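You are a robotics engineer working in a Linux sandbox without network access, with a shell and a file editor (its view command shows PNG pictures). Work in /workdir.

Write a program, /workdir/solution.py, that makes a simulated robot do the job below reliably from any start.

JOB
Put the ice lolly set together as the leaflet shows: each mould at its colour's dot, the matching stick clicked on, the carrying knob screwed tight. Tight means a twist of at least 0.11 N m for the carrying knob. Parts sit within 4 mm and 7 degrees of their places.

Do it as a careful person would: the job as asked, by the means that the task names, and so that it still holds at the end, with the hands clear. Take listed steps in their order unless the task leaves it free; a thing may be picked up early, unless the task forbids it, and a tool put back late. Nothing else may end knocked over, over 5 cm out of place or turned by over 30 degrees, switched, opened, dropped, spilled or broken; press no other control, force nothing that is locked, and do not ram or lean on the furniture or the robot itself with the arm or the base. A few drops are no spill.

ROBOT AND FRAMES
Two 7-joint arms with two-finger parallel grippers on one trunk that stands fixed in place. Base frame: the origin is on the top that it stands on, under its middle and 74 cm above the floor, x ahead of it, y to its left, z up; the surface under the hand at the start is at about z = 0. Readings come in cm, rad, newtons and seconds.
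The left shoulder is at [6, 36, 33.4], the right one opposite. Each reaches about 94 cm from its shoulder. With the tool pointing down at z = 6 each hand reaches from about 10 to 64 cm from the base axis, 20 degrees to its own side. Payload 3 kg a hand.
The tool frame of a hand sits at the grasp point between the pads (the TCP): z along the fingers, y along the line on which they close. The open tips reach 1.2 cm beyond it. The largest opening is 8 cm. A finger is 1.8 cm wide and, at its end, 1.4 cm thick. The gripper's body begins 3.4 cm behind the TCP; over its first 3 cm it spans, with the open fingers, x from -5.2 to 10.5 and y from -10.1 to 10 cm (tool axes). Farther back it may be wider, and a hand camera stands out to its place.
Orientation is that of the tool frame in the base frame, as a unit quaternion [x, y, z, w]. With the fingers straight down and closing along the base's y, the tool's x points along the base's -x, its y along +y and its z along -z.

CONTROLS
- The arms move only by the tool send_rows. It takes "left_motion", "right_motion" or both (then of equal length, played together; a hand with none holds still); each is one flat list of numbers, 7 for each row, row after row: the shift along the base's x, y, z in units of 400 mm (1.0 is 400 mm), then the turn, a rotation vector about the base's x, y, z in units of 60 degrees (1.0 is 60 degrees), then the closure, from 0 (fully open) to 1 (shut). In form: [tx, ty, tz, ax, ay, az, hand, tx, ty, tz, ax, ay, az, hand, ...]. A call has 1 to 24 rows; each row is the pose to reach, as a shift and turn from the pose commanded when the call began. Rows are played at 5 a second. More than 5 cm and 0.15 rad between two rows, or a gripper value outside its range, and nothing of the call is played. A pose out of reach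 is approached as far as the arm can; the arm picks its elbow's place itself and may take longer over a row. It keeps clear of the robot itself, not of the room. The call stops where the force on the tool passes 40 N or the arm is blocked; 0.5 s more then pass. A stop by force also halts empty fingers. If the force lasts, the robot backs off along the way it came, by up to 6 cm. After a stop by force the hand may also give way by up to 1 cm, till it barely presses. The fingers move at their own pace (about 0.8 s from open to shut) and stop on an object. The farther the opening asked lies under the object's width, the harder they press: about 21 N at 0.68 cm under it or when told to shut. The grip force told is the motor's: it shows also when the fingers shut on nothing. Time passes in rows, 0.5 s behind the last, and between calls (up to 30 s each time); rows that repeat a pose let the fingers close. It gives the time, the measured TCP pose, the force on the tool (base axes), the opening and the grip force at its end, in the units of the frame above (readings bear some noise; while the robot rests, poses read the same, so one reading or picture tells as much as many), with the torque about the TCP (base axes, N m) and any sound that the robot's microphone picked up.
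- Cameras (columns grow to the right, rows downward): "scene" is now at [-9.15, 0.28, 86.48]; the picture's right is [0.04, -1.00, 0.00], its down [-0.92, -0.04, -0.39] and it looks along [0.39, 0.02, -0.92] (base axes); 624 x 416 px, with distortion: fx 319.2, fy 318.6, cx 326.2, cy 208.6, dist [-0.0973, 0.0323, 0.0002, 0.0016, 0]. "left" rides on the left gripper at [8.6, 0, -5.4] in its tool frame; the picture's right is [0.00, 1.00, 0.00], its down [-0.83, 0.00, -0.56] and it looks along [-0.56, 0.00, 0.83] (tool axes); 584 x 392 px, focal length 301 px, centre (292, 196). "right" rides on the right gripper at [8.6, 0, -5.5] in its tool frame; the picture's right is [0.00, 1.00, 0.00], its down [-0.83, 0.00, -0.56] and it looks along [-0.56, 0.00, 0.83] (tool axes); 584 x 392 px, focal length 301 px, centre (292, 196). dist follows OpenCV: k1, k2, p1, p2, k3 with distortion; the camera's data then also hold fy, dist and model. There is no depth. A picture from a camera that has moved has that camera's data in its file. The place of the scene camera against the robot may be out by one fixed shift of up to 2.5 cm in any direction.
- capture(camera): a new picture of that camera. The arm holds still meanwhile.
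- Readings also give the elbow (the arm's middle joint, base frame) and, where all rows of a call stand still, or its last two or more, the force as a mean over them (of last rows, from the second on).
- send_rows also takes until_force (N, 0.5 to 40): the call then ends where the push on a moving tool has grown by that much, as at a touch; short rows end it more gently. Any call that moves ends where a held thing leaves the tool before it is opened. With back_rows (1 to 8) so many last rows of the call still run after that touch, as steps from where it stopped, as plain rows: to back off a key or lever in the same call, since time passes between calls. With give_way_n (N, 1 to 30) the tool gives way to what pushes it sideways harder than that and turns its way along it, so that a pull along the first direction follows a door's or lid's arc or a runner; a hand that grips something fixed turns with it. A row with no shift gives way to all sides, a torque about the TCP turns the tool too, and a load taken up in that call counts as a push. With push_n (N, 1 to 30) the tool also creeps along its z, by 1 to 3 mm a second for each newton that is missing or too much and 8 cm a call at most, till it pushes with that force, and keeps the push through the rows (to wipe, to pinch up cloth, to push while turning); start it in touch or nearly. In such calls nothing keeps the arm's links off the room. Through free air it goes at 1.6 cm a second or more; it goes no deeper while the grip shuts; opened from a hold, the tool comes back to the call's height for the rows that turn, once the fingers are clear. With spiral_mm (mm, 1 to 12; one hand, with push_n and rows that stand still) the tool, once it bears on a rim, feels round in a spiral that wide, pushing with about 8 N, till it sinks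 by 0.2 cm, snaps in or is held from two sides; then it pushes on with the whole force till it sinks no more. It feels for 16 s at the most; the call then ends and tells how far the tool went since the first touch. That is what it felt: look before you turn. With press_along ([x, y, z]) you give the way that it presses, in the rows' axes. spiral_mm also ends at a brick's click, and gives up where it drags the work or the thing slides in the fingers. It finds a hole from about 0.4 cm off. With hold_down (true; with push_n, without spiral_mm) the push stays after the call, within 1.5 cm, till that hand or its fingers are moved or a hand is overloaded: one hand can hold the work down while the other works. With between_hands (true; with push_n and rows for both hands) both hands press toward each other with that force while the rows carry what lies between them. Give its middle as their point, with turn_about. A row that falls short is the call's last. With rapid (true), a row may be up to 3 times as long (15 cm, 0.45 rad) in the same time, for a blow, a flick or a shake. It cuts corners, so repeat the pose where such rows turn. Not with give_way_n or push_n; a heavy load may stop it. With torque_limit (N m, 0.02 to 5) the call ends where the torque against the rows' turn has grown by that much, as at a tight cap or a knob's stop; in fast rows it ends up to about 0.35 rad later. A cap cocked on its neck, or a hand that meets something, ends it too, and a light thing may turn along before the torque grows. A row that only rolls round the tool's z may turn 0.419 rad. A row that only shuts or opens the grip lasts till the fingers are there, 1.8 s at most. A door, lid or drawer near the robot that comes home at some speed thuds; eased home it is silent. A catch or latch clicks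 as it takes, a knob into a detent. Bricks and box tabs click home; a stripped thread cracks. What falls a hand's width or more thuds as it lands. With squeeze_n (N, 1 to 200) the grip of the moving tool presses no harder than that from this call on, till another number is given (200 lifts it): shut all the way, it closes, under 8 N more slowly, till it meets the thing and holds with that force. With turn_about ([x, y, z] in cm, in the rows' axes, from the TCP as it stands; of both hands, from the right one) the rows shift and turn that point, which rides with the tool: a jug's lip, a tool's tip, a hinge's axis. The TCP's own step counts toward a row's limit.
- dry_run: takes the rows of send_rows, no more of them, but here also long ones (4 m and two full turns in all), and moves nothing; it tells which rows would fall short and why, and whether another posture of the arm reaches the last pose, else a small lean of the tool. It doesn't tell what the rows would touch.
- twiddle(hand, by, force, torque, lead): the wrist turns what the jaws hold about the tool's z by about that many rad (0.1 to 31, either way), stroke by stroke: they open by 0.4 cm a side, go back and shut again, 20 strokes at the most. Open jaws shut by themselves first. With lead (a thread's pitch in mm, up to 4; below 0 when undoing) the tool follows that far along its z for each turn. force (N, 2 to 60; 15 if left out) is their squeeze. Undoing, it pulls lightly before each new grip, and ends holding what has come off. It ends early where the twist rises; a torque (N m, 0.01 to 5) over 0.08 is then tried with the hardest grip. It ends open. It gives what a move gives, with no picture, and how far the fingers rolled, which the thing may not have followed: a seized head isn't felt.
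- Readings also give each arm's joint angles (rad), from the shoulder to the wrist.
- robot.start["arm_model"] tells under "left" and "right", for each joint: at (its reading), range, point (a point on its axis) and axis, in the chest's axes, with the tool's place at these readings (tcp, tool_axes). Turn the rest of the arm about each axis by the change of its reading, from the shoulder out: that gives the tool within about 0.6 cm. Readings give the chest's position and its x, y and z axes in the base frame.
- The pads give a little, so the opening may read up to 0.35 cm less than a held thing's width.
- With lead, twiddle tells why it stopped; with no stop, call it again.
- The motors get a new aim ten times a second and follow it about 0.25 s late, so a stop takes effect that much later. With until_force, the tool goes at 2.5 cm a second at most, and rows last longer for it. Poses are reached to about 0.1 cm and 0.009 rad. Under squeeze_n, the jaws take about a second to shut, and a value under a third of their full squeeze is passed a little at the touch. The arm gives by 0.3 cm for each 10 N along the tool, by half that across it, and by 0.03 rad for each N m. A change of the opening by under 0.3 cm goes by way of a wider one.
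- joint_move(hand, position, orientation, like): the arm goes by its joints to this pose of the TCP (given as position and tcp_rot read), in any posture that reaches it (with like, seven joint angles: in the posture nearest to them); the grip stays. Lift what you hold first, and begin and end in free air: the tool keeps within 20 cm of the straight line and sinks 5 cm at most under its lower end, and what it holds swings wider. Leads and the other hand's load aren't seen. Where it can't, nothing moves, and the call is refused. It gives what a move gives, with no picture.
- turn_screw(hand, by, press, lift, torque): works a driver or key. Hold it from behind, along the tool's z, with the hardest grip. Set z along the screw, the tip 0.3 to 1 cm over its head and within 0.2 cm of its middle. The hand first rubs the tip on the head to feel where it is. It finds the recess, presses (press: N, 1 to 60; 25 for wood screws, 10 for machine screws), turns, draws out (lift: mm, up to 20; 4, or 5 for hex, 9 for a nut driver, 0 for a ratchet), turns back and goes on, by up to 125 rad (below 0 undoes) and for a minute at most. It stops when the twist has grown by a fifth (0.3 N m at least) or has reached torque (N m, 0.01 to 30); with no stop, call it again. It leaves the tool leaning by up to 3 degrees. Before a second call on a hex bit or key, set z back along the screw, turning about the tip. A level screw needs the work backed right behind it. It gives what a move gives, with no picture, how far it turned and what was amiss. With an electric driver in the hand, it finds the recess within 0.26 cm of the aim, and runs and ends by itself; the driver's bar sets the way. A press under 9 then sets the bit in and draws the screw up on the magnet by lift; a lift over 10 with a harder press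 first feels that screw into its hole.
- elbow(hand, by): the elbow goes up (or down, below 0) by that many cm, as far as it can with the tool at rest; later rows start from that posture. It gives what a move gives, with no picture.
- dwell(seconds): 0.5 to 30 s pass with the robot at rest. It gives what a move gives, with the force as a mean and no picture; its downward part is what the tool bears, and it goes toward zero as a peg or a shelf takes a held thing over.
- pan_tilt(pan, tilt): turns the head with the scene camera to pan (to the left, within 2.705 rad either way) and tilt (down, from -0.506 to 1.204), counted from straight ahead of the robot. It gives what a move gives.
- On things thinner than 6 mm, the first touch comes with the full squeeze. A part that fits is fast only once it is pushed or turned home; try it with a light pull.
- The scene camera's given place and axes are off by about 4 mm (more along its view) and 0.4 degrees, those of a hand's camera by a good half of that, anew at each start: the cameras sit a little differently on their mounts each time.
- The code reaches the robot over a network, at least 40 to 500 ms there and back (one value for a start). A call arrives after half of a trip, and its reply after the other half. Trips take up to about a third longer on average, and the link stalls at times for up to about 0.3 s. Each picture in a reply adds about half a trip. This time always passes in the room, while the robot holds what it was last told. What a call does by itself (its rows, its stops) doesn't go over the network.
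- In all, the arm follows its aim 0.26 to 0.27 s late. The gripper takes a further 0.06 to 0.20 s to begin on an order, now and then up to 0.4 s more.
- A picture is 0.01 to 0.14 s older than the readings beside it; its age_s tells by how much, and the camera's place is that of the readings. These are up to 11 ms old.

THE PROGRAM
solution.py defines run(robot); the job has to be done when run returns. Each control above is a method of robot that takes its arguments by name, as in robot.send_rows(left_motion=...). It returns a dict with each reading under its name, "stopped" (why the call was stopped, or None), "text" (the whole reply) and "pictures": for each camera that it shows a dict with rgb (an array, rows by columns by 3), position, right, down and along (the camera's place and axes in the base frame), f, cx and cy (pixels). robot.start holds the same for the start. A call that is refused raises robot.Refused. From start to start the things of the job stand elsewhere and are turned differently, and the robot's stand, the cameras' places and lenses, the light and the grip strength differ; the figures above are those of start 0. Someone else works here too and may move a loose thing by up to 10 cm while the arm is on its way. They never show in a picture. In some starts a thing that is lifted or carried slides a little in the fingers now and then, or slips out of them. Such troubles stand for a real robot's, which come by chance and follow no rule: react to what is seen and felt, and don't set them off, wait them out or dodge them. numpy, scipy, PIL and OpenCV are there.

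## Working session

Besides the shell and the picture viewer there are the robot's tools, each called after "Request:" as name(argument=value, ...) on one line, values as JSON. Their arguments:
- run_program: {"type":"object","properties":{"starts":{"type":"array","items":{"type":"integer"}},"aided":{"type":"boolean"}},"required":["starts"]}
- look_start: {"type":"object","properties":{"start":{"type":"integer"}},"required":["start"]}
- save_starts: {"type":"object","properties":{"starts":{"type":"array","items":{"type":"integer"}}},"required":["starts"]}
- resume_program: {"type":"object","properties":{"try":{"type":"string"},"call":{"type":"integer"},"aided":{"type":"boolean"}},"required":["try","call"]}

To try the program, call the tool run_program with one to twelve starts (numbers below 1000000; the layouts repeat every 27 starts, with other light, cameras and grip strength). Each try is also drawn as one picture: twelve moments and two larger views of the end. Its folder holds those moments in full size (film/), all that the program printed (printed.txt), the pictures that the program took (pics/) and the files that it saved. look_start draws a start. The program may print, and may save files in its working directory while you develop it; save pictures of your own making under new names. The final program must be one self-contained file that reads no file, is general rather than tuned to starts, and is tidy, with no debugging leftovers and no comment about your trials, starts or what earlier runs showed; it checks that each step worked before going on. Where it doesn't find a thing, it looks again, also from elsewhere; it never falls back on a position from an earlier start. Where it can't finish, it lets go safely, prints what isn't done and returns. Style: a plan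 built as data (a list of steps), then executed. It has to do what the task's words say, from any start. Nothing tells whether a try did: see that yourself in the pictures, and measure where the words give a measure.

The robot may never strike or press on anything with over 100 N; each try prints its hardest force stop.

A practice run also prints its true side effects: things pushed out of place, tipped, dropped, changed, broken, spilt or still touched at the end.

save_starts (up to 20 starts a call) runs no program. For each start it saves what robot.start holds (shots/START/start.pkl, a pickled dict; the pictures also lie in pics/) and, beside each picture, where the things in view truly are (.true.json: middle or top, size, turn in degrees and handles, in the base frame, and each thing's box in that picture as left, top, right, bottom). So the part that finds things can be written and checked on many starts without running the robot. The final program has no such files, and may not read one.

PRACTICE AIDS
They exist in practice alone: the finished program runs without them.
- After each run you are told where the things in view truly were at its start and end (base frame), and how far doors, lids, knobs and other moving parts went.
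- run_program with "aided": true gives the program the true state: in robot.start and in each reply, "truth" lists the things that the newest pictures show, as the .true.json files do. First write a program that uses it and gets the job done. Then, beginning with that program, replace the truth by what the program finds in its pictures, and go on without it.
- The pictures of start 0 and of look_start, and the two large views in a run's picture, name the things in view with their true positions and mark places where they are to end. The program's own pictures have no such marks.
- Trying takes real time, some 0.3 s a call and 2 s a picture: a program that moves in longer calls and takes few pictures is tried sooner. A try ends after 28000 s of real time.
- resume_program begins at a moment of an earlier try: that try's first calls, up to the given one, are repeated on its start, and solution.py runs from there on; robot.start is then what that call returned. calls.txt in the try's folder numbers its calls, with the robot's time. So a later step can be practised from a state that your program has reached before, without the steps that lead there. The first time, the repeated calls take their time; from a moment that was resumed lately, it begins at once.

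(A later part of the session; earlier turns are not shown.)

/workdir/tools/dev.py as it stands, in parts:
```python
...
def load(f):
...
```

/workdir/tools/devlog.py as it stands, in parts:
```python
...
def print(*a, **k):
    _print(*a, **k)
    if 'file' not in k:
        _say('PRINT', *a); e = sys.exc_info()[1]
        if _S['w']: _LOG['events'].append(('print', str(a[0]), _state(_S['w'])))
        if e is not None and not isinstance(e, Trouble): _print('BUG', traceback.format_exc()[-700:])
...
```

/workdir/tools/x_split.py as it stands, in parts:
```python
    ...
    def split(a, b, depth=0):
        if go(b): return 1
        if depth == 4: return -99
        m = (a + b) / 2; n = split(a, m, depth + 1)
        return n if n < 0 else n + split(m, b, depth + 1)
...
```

View /workdir/runs/038_start1037/film.png

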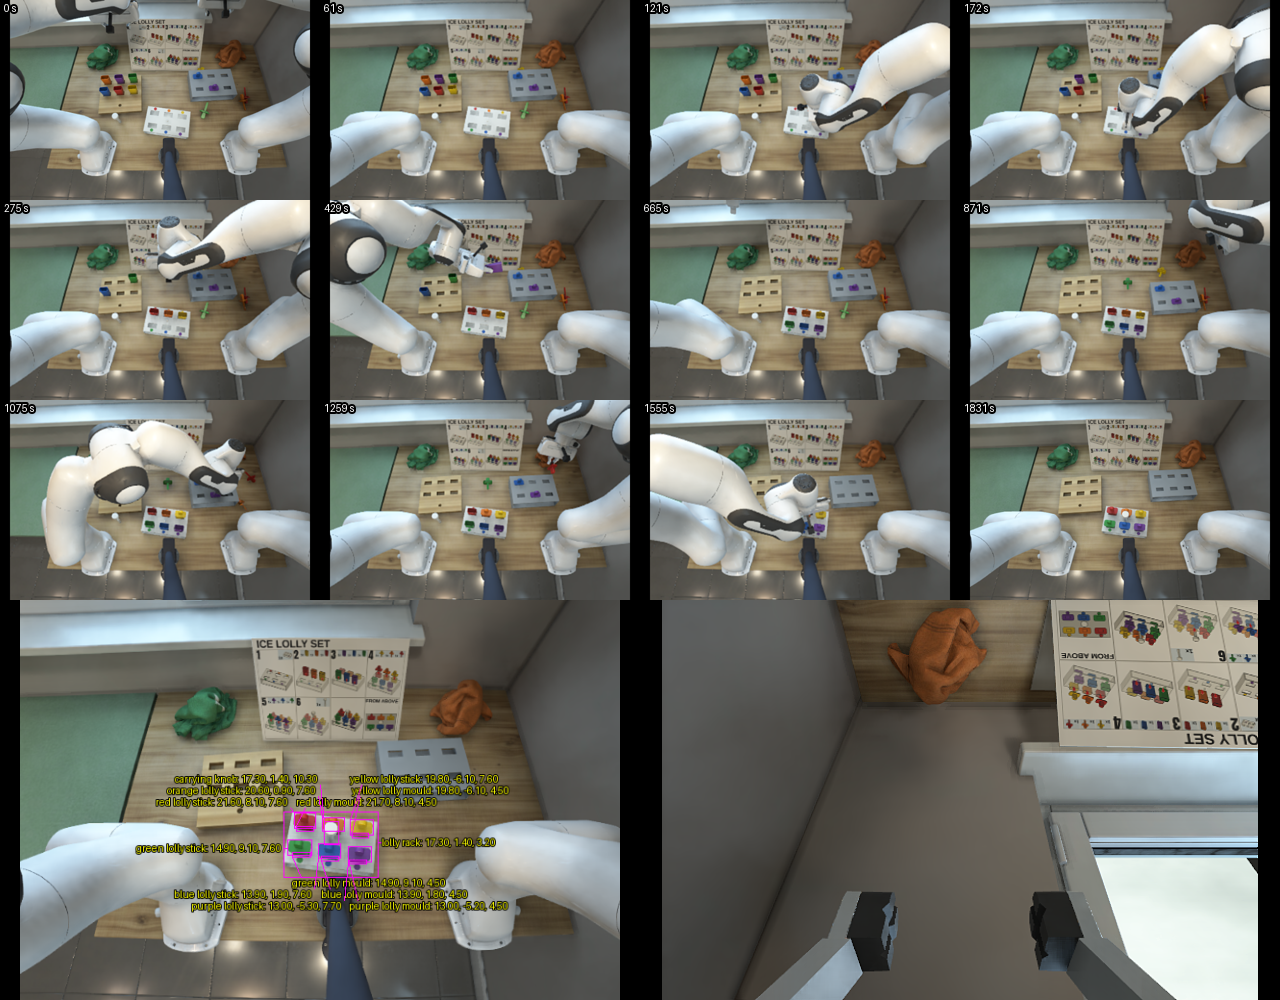

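```bash
cd /workdir && cat > /tmp/meas.py <<'E'
import numpy as np
# rack; moulds r,o,y,g,b,p; sticks r,o,y,g,b,p; knob  (x,y,turn)
D={1045:"24.8 -0.8 -165;32.7 -2.1 15;25.8 -4.1 15;18.8 -6.0 16;30.9 4.4 15;23.9 2.5 -164;17.1 0.6 -165;32.7 -2.2 15;25.9 -4.1 15;18.8 -6.0 18;30.9 4.4 15;24.0 2.5 16;17.1 0.6 15",
1037:"17.3 1.4 -97;21.7 8.1 83;20.6 0.9 -97;19.8 -6.1 83;14.9 9.1 83;13.9 1.8 83;13.0 -5.2 83;21.6 8.1 -97;20.6 0.9 -97;19.8 -6.1 -97;14.9 9.1 82;13.9 1.9 -97;13.0 -5.3 -97",
1034:"29.8 -4.6 -90;33.2 2.6 -90;33.3 -4.5 -90;33.4 -11.8 -90;26.4 2.5 -89;26.5 -4.6 -90;26.5 -11.8 -89;33.2 2.5 90;33.3 -4.6 -89;33.4 -11.9 -89;26.4 2.5 90;26.5 -4.7 -89;26.5 -11.8 -89",
1023:"35.0 -5.0 26;27.0 -5.2 -154;33.4 -2.0 26;40.0 1.2 26;30.1 -11.3 -154;36.6 -8.1 26;43.0 -4.9 26;27.0 -5.1 -154;33.5 -2.0 27;40.1 1.2 -154;30.0 -11.3 26;36.5 -8.1 -154;43.0 -4.9 -154",
1024:"27.0 -9.3 -93;30.8 -2.3 87;30.4 -9.4 87;30.0 -16.6 -93;23.9 -1.9 87;23.6 -9.1 -93;23.2 -16.2 -93;30.8 -2.4 88;30.4 -9.5 87;30.0 -16.6 -94;23.9 -2.0 87;23.6 -9.2 -93;23.2 -16.3 87",
1025:"27.2 -1.9 -15;21.1 3.3 -15;28.0 1.3 -15;35.0 -0.6 165;19.3 -3.4 -15;26.3 -5.2 165;33.2 -7.0 -15;21.1 3.3 -15;28.0 1.3 165;35.0 -0.5 165;19.4 -3.4 165;26.2 -5.2 -15;33.3 -7.0 -15",
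1026:"32.7 6.5 74;27.5 0.5 -106;29.4 7.3 -106;31.3 14.3 74;34.1 -1.4 -105;35.9 5.6 -106;37.9 12.5 -105;27.5 0.4 -106;29.4 7.4 74;31.3 14.3 -106;34.1 -1.4 74;35.9 5.6 -106;38.0 12.6 -105",
1027:"18.8 1.9 45;11.3 -0.9 45;16.5 4.3 45;21.6 9.4 45;16.2 -5.6 45;21.2 -0.6 -135;26.4 4.6 -135;11.4 -0.8 -135;16.5 4.2 -135;21.7 9.4 -135;16.2 -5.7 -135;21.2 -0.6 -136;26.4 4.6 -135",
1028:"20.6 8.2 12;12.7 10.0 12;19.9 11.6 12;26.8 13.1 -168;14.3 3.4 -168;21.2 4.9 12;28.3 6.5 -168;12.8 10.0 13;20.0 11.6 -167;26.8 13.1 -168;14.3 3.4 -167;21.2 4.9 -168;28.3 6.5 -167",
1029:"32.7 0.4 -176;40.1 -2.6 -176;32.9 -3.1 4;25.9 -3.6 -176;39.6 4.2 -176;32.4 3.8 -176;25.3 3.2 -176;40.2 -2.6 -176;33.0 -3.1 -177;26.0 -3.6 4;39.7 4.2 4;32.5 3.8 4;25.3 3.2 -176"}
S=np.array([(-7.2,3.4),(0,3.4),(7.2,3.4),(-7.2,-3.4),(0,-3.4),(7.2,-3.4)]*2)
for s,t in D.items():
    a=np.array([r.split() for r in t.split(';')],float); th=np.radians(a[0,2]); R=np.array([[np.cos(th),-np.sin(th)],[np.sin(th),np.cos(th)]])
    e=np.linalg.norm((a[1:,:2]-a[0,:2])@R-S,axis=1); d=np.abs((a[1:,2]-a[0,2]+90)%180-90)
    print(s,'max off mm',round(e.max()*10,1),'deg',d.max())
E
python /tmp/meas.py
```

```text
1045 max off mm 2.2 deg 3.0
1037 max off mm 1.7 deg 1.0
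1034 max off mm 2.2 deg 1.0
1023 max off mm 1.2 deg 1.0
1024 max off mm 1.2 deg 1.0
1025 max off mm 1.3 deg 0.0
1026 max off mm 1.4 deg 1.0
1027 max off mm 2.1 deg 1.0
1028 max off mm 1.6 deg 1.0
1029 max off mm 2.7 deg 1.0
```

```bash
cd /workdir && awk '{print $4,$5,$6,$7,$8,$9}' runs/038_start1037/calls.txt | sort | uniq -c; awk '$2>235 && $2<600' runs/038_start1037/calls.txt | awk '{printf "%s:%s:%s ",$1,$2,substr($4,1,1)}'; echo; ls runs/038_start1037/pics | grep png | sed -n 20,75p | tr '\n' ' '; cmp solution.py runs/038_start1037/solution.py && echo same
```

```text
    173 capture     
    320 joint_move     
    344 send_rows     
109:236.2:s 110:236.6:c 111:239.9:j 112:242.5:j 113:244.2:j 114:245.8:j 115:247.6:j 116:249.4:j 117:249.9:c 118:251.4:s 119:254.1:s 120:258.1:s 121:259.9:s 122:261.8:s 123:264.1:j 124:265.9:j 125:268.1:j 126:269.9:j 127:271.3:j 128:274.6:j 129:275.8:j 130:278.5:j 131:280.0:j 132:280.4:c 133:280.9:c 134:283.4:j 135:286.0:j 136:289.3:j 137:291.5:j 138:292.9:j 139:294.8:j 140:296.9:j 141:299.5:j 142:299.9:c 143:302.3:s 144:304.9:s 145:309.0:s 146:311.1:s 147:313.2:s 148:315.3:j 149:317.1:j 150:319.4:j 151:322.1:j 152:325.3:j 153:326.8:j 154:330.8:j 155:332.6:j 156:334.3:j 157:336.8:j 158:337.2:c 159:337.7:c 160:344.5:j 161:346.9:j 162:349.5:j 163:352.9:j 164:355.0:j 165:356.5:j 166:358.4:j 167:360.4:j 168:362.4:j 169:362.8:c 170:364.3:s 171:367.0:s 172:371.1:s 173:373.9:s 174:376.2:s 175:378.6:j 176:380.6:j 177:383.0:j 178:385.0:j 179:386.4:j 180:389.6:j 181:392.1:j 182:394.4:j 183:394.8:c 184:395.3:c 185:397.7:s 186:400.2:j 187:402.0:j 188:406.4:j 189:408.5:j 190:410.5:j 191:410.9:c 192:411.4:c 193:413.2:s 194:416.3:s 195:417.7:s 196:419.0:s 197:420.9:s 198:421.2:c 199:423.0:s 200:426.9:j 201:429.0:j 202:431.1:j 203:433.8:j 204:434.1:c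 205:434.7:c 206:436.4:s 207:439.5:s 208:440.9:s 209:442.2:s 210:444.0:s 211:444.4:c 212:447.2:j 213:449.6:j 214:452.4:j 215:454.9:j 216:457.8:j 217:460.2:j 218:462.2:j 219:462.5:c 220:464.1:s 221:466.7:s 222:470.8:s 223:473.9:s 224:476.5:s 225:478.6:j 226:481.7:j 227:484.3:j 228:487.4:j 229:491.5:s 230:492.8:s 231:494.7:s 232:496.2:s 233:500.6:j 234:500.9:c 235:502.4:s 236:505.5:s 237:507.5:s 238:508.8:s 239:511.3:s 240:514.0:s 241:514.3:c 242:518.0:j 243:521.4:j 244:521.7:c 245:523.3:s 246:525.9:s 247:530.0:s 248:533.7:s 249:535.0:s 250:536.9:s 251:537.2:c 252:539.3:s 253:541.9:j 254:544.4:j 255:544.8:c 256:546.2:s 257:549.3:s 258:550.6:s 259:551.8:s 260:554.4:s 261:557.0:s 262:557.3:c 263:561.0:j 264:563.6:j 265:564.9:j 266:565.2:c 267:566.8:s 268:569.5:s 269:573.5:s 270:577.1:s 271:578.4:s 272:580.3:s 273:580.6:c 274:582.4:j 275:584.3:j 276:586.2:j 277:588.9:j 278:591.8:j 279:592.2:c 280:595.6:j 281:596.0:c 282:599.2:s 
079_right.png 087_right.png 092_right.png 101_right.png 104_right.png 113_right.png 116_right.png 125_right.png 129_right.png 137_right.png 147_right.png 166_left.png 167_right.png 179_right.png 198_left.png 199_right.png 212_right.png 230_left.png 231_right.png 239_left.png 240_right.png 246_left.png 253_right.png 254_left.png 260_right.png 271_right.png 288_right.png 296_right.png 299_right.png 307_right.png 311_right.png 318_right.png 323_right.png 330_right.png 337_left.png 339_left.png 343_left.png 350_left.png 355_left.png 362_left.png 365_left.png 368_left.png 373_right.png 377_left.png 381_left.png 405_left.png 407_left.png 409_left.png 411_left.png 414_right.png 416_right.png 418_right.png 420_right.png 424_left.png 427_left.png 430_right.png same
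```

```bash
cd /workdir && cat > /tmp/ends.py <<'E'
import cv2, glob, numpy as np
ims=[]
for d in sorted(glob.glob('/workdir/runs/038_start*')):
    f=sorted(glob.glob(d+'/film/*.png'))
    for g in (f[0],f[-1]):
        im=cv2.resize(cv2.imread(g),(420,280)); cv2.putText(im,d[-4:]+(' start' if g==f[0] else ' end'),(4,18),0,.6,(0,255,255),2); ims.append(im)
cv2.imwrite('/workdir/view/ends038.png',np.vstack([np.hstack(ims[k:k+4]) for k in range(0,20,4)]))
E
python /tmp/ends.py
```

```text
(no output)
```

View /workdir/view/ends038.png

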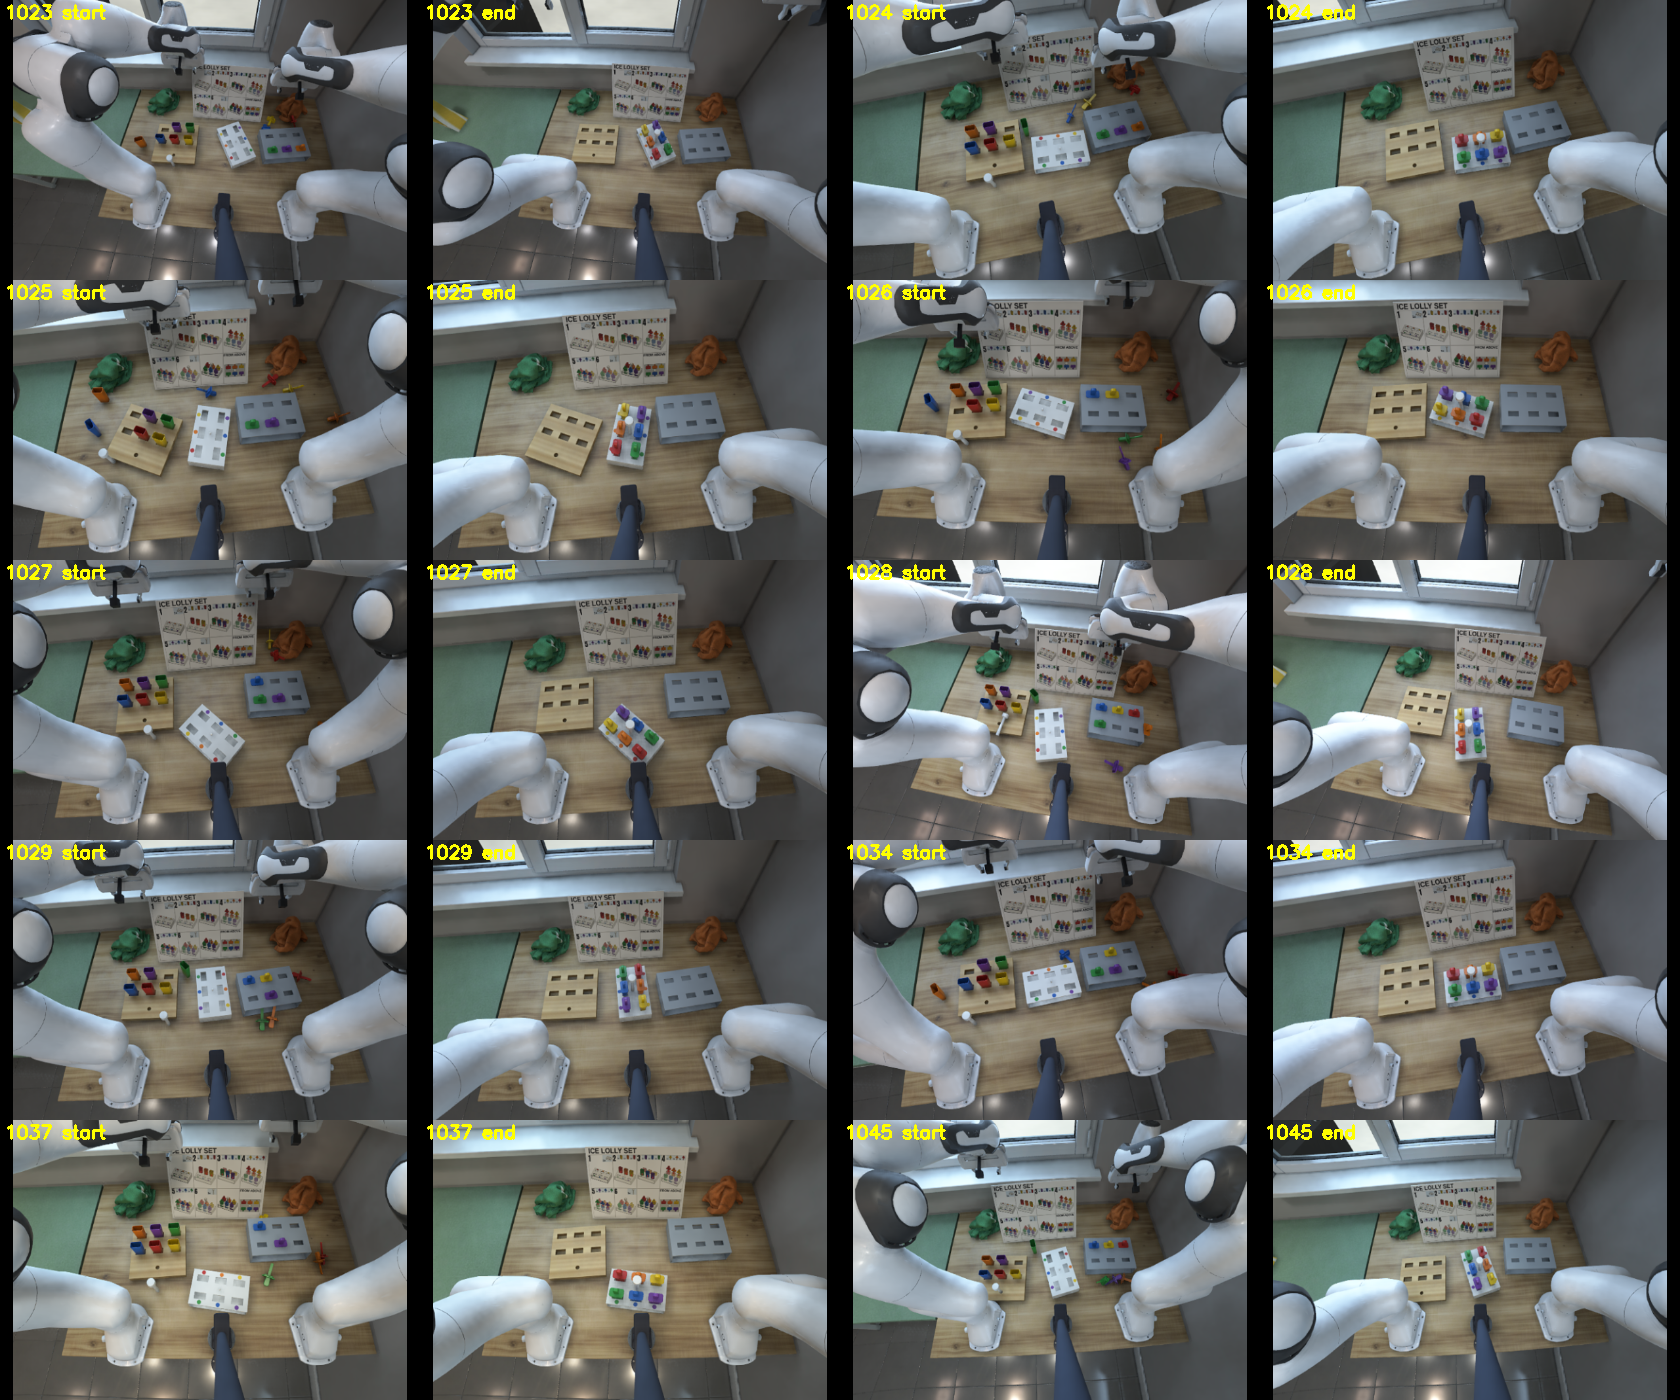

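```bash
cd /workdir && cat > /tmp/m.py <<'E'
import cv2, numpy as np, json
N='125_right 129_right 137_right 147_right 179_right 212_right 271_right 288_right 296_right'.split()
ims=[]
for n in N:
    im=cv2.resize(cv2.imread(f'/workdir/runs/038_start1037/pics/{n}.png'),(500,336)); cv2.putText(im,n,(4,18),0,.6,(0,255,255),2); ims.append(im)
    j=json.load(open(f'/workdir/runs/038_start1037/pics/{n}.json')); print(n,j.get('position'),j.get('along'))
cv2.imwrite('/workdir/view/m1037.png',np.vstack([np.hstack(ims[k:k+3]) for k in range(0,9,3)]))
E
python /tmp/m.py; cat src/60_robot.py
```

```text
125_right [22.68, 15.46, 18.52] [-0.0824, -0.5518, -0.8299]
129_right [42.37, 22.14, 20.56] [-0.017, 0.3244, -0.9458]
137_right [42.51, 20.91, 23.59] [-0.02, 0.3245, -0.9458]
147_right [13.52, 0.59, 23.54] [-0.0373, -0.3178, -0.9474]
179_right [13.57, 0.69, 23.56] [-0.028, -0.3221, -0.9463]
212_right [13.51, 0.74, 23.42] [-0.0296, -0.3352, -0.9416]
271_right [13.84, 1.52, 23.7] [-0.053, -0.3094, -0.9494]
288_right [39.57, 35.34, 20.42] [-0.3308, -0.0228, -0.9435]
296_right [40.97, 35.53, 23.63] [-0.3305, -0.0254, -0.9435]
# ----------------------------------------------------------------------------
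# Driving the robot.
# ----------------------------------------------------------------------------

EMPTY = 0.08


class Trouble(Exception):
    """Something went other than planned."""


class NoWay(Trouble):
    """An arm cannot get to where it should; nothing else has happened."""


class Hand:
    """One arm with its gripper and camera, as last read.

    aim is the pose last commanded; held is the pose of the load in the tool's frame, and
    release the opening that lets go of it.
    """

    def __init__(self, name, start):
        self.name, self.lens = name, Lens()
        self.arm = Arm(start["arm_model"][name], np.array(start["chest position"]))
        self.read(start)
        self.aim, self.closure = self.tool, 0.0
        self.load, self.held, self.release = None, np.eye(4), WIDEST
        self.barred = []

    def read(self, reply):
        self.q = np.array(reply[self.name + "_joint angles"])
        self.tool = pose(Rotation.from_quat(reply[self.name + "_tcp_rot"]).as_matrix(),
                         reply[self.name + "_position"])
        self.opening = reply[self.name + "_opening"]

    def lag(self, goal):
        """The shift that is missing from the tool to a pose."""
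        return (goal - self.tool)[:3, 3]

    def room_to_roll(self):
        """How far the last joint lets the tool turn anticlockwise and clockwise."""
        return (self.q[6] - self.arm.low[6], self.arm.high[6] - self.q[6])[::int(self.arm.mirror)]

    def carried(self, without=None):
        """The gripper and its load, in the tool's frame."""
        boxes = gripper(self.opening)
        return boxes if self.load in (None, without) else boxes + self.load.shape.boxes.at(self.held)

    def outline(self, without=None):
        """The arm and all it carries as boxes, for telling what they hide."""
        frames = self.arm.frames(self.q)
        links = Boxes(frames[BALL_LINK] @ shift(self.arm.ball_places), np.outer(BALL_RADIUS, [0.9] * 3))
        return links + self.arm.foot + self.carried(without).at(self.tool)

    def unbarred(self, q):
        """Which postures are unlike those that the arm would not go to."""
        return np.abs(q[:, None] - np.reshape(self.barred, (-1, 7))).max(-1).min(-1, initial=9) > 0.2


class Robot:
    """Moves the two hands clear of each other and of what the scene holds."""

    def __init__(self, link, scene):
        self.link, self.scene = link, scene
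        self.hands = [Hand(name, link.start) for name in HANDS]
        self.dice, self.sounds, self.stopped, self.time = np.random.default_rng(0), [], "", 0.0

    def other(self, hand):
        return self.hands[hand is self.hands[0]]

    def holder(self, part):
        return next((hand for hand in self.hands if hand.load is part), None)

    def call(self, control, **arguments):
        reply = getattr(self.link, control)(**arguments)
        for hand in self.hands:
            hand.read(reply)
        self.sounds.append(str(reply.get("heard")))
        self.stopped, self.time = reply["stopped"] or "", reply.get("time", self.time)
        for hand in self.hands:
            if hand.load and hand.opening < EMPTY:
                hand.load, self.scene.outdated = None, True
                for either in self.hands:
                    either.aim = either.tool
                raise Trouble("it slipped out of the fingers")
        return reply

    def picture(self, hand, of_load=None):
        picture = self.link.capture(camera=hand.name)["pictures"][hand.name]
        return View(picture, hand.tool, hand.lens, joined(either.outline(of_load) for either in self.hands))

    def space(self, hand, carried, other_at=RESTING, without=()):
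        """The hand's space with the other arm in some posture, or with only that arm's root."""
        other = self.other(hand)
        solids = self.scene.solids(without) + other.arm.foot
        frames = other.arm.frames(RESTING if other_at is None else other_at)
        if other_at is None:
            return Space(hand.arm, carried, solids, other.arm.balls(frames)[ROOT_BALLS])
        return Space(hand.arm, carried, solids + other.carried().at(frames[6]), other.arm.balls(frames))

    def travel(self, hand, goal, tool=None):
        """Goes through free air to a posture; tool is the exact pose wanted there.

        Where the robot will not take a leg, other and roomier ways are tried.
        """
        barred = []
        for margin in TRAVEL_MARGIN * np.array([1, 2.5, 4, 2.5, 1.5, 1]):
            space = self.space(hand, hand.carried(), self.other(hand).q)
            way = space.route(hand.q, goal, self.dice, margin, barred)
            if way is None and not barred:
                break
            for q in [q for a, b in zip([hand.q] + way, way) for q in space.legs(a, b)] if way else []:
                if not self.swing(hand, q, tool if q is way[-1] and tool is not None else hand.arm.tool(q)):
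                    barred.append((hand.q + q) / 2)
                    break
                if q is way[-1]:
                    return
        hand.barred.append(goal)
        raise NoWay(f"no way for the {hand.name} arm")

    def swing(self, hand, q, tool, halvings=3):
        """Goes straight to a posture; tells whether the robot took it.  With a load it may take only short legs."""
        try:
            reply = self.call("joint_move", hand=hand.name, position=tool[:3, 3].tolist(), like=q.tolist(),
                              orientation=Rotation.from_matrix(tool[:3, :3]).as_quat().tolist())
        except self.link.Refused:
            middle = (hand.q + q) / 2
            return (hand.load is not None and halvings > 0
                    and self.swing(hand, middle, hand.arm.tool(middle), halvings - 1)
                    and self.swing(hand, q, tool, halvings - 1))
        hand.aim = hand.tool if reply["stopped"] else tool
        if reply["stopped"]:
            self.scene.outdated = True
            raise Trouble(f"the {hand.name} arm was stopped on its way")
        return np.abs(hand.q - q).max() < 0.4

    def rest(self, hand):
        """Takes an arm up and back; if the other arm bars its way, that one goes first."""
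        if np.abs(hand.q - RESTING).max() > 0.15:
            try:
                self.travel(hand, RESTING)
            except NoWay:
                self.travel(self.other(hand), RESTING)
                self.travel(hand, RESTING)

    def go(self, hand, goal, tool=None):
        """Travels with the other arm out of the way."""
        self.rest(self.other(hand))
        self.travel(hand, goal, tool)

    def rows(self, hand, poses, **options):
        """Plays poses as rows; tells whether they ran to their end."""
        steps = difference(hand.aim, np.array(poses))
        rows = np.column_stack([steps / np.repeat([40.0, np.pi / 3], 3), np.full(len(steps), hand.closure)])
        reply = self.call("send_rows", **{hand.name + "_motion": rows.ravel().tolist()}, **options)
        fell_short = any("out of reach" in key for key in reply) and length(hand.lag(poses[-1])) > 0.3
        if fell_short or "measured" in self.stopped:
            hand.aim = hand.tool
        elif reply["stopped"]:
            share = -hand.lag(hand.aim) @ steps[-1, :3] / (steps[-1, :3] @ steps[-1, :3] + 1e-9)
            hand.aim = nudged(hand.aim, share * steps[-1])
        else:
            hand.aim = poses[-1]
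        return not (reply["stopped"] or fell_short)

    def glide(self, hand, goal, step=1.5, **options):
        """Moves the tool in a straight line and lets it come to rest; tells whether it got there."""
        move = difference(hand.aim, goal)
        count = int(max(length(move[:3]) / step, length(move[3:]) / 0.08)) + 1
        poses = list(nudged(hand.aim, np.linspace(0, 1, count + 1)[1:, None] * move)) + [goal]
        return all(self.rows(hand, some, **options) for some in batches(poses, 24))

    def roll(self, hand, angle, advance=0.0, step=0.3, **options):
        """Turns the tool clockwise about its own axis while it goes ahead along it."""
        shares = np.linspace(0, 1, int(abs(angle) / step) + 2)[1:]
        poses = hand.aim @ turn(2, angle * shares) @ shift(np.outer(shares, advance * EZ))
        return all(self.rows(hand, some, **options) for some in batches(poses, 24))

    def jaws(self, hand, opening, **options):
        hand.closure = float(np.clip(1 - opening / WIDEST, 0, 1))
        self.rows(hand, [hand.aim], **options)
```

View /workdir/view/m1037.png

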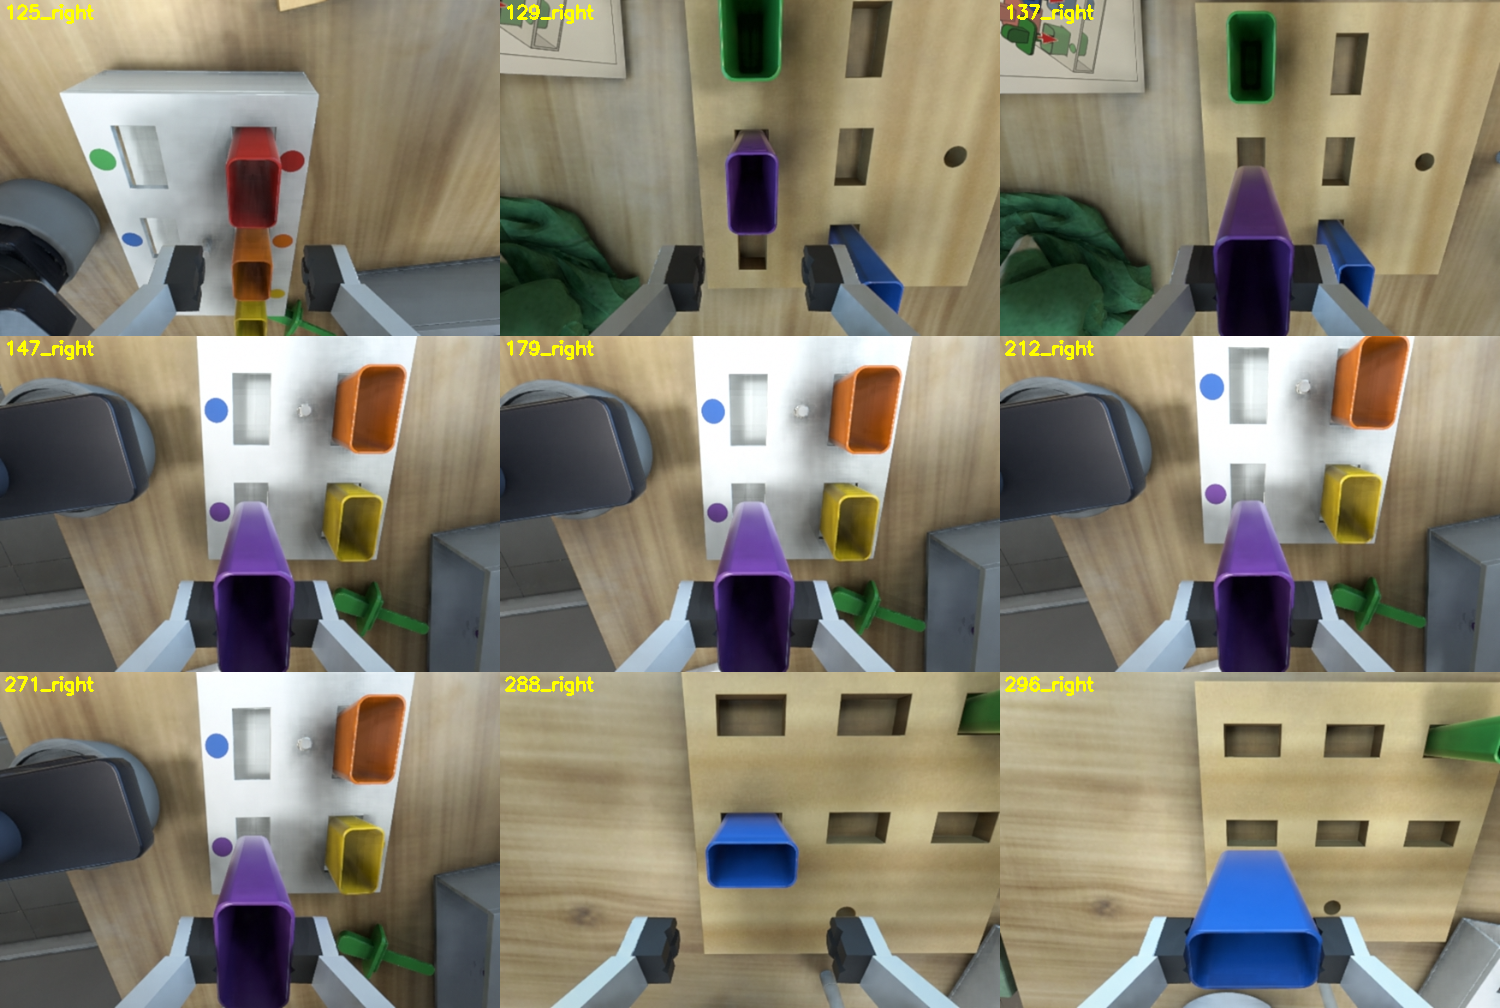

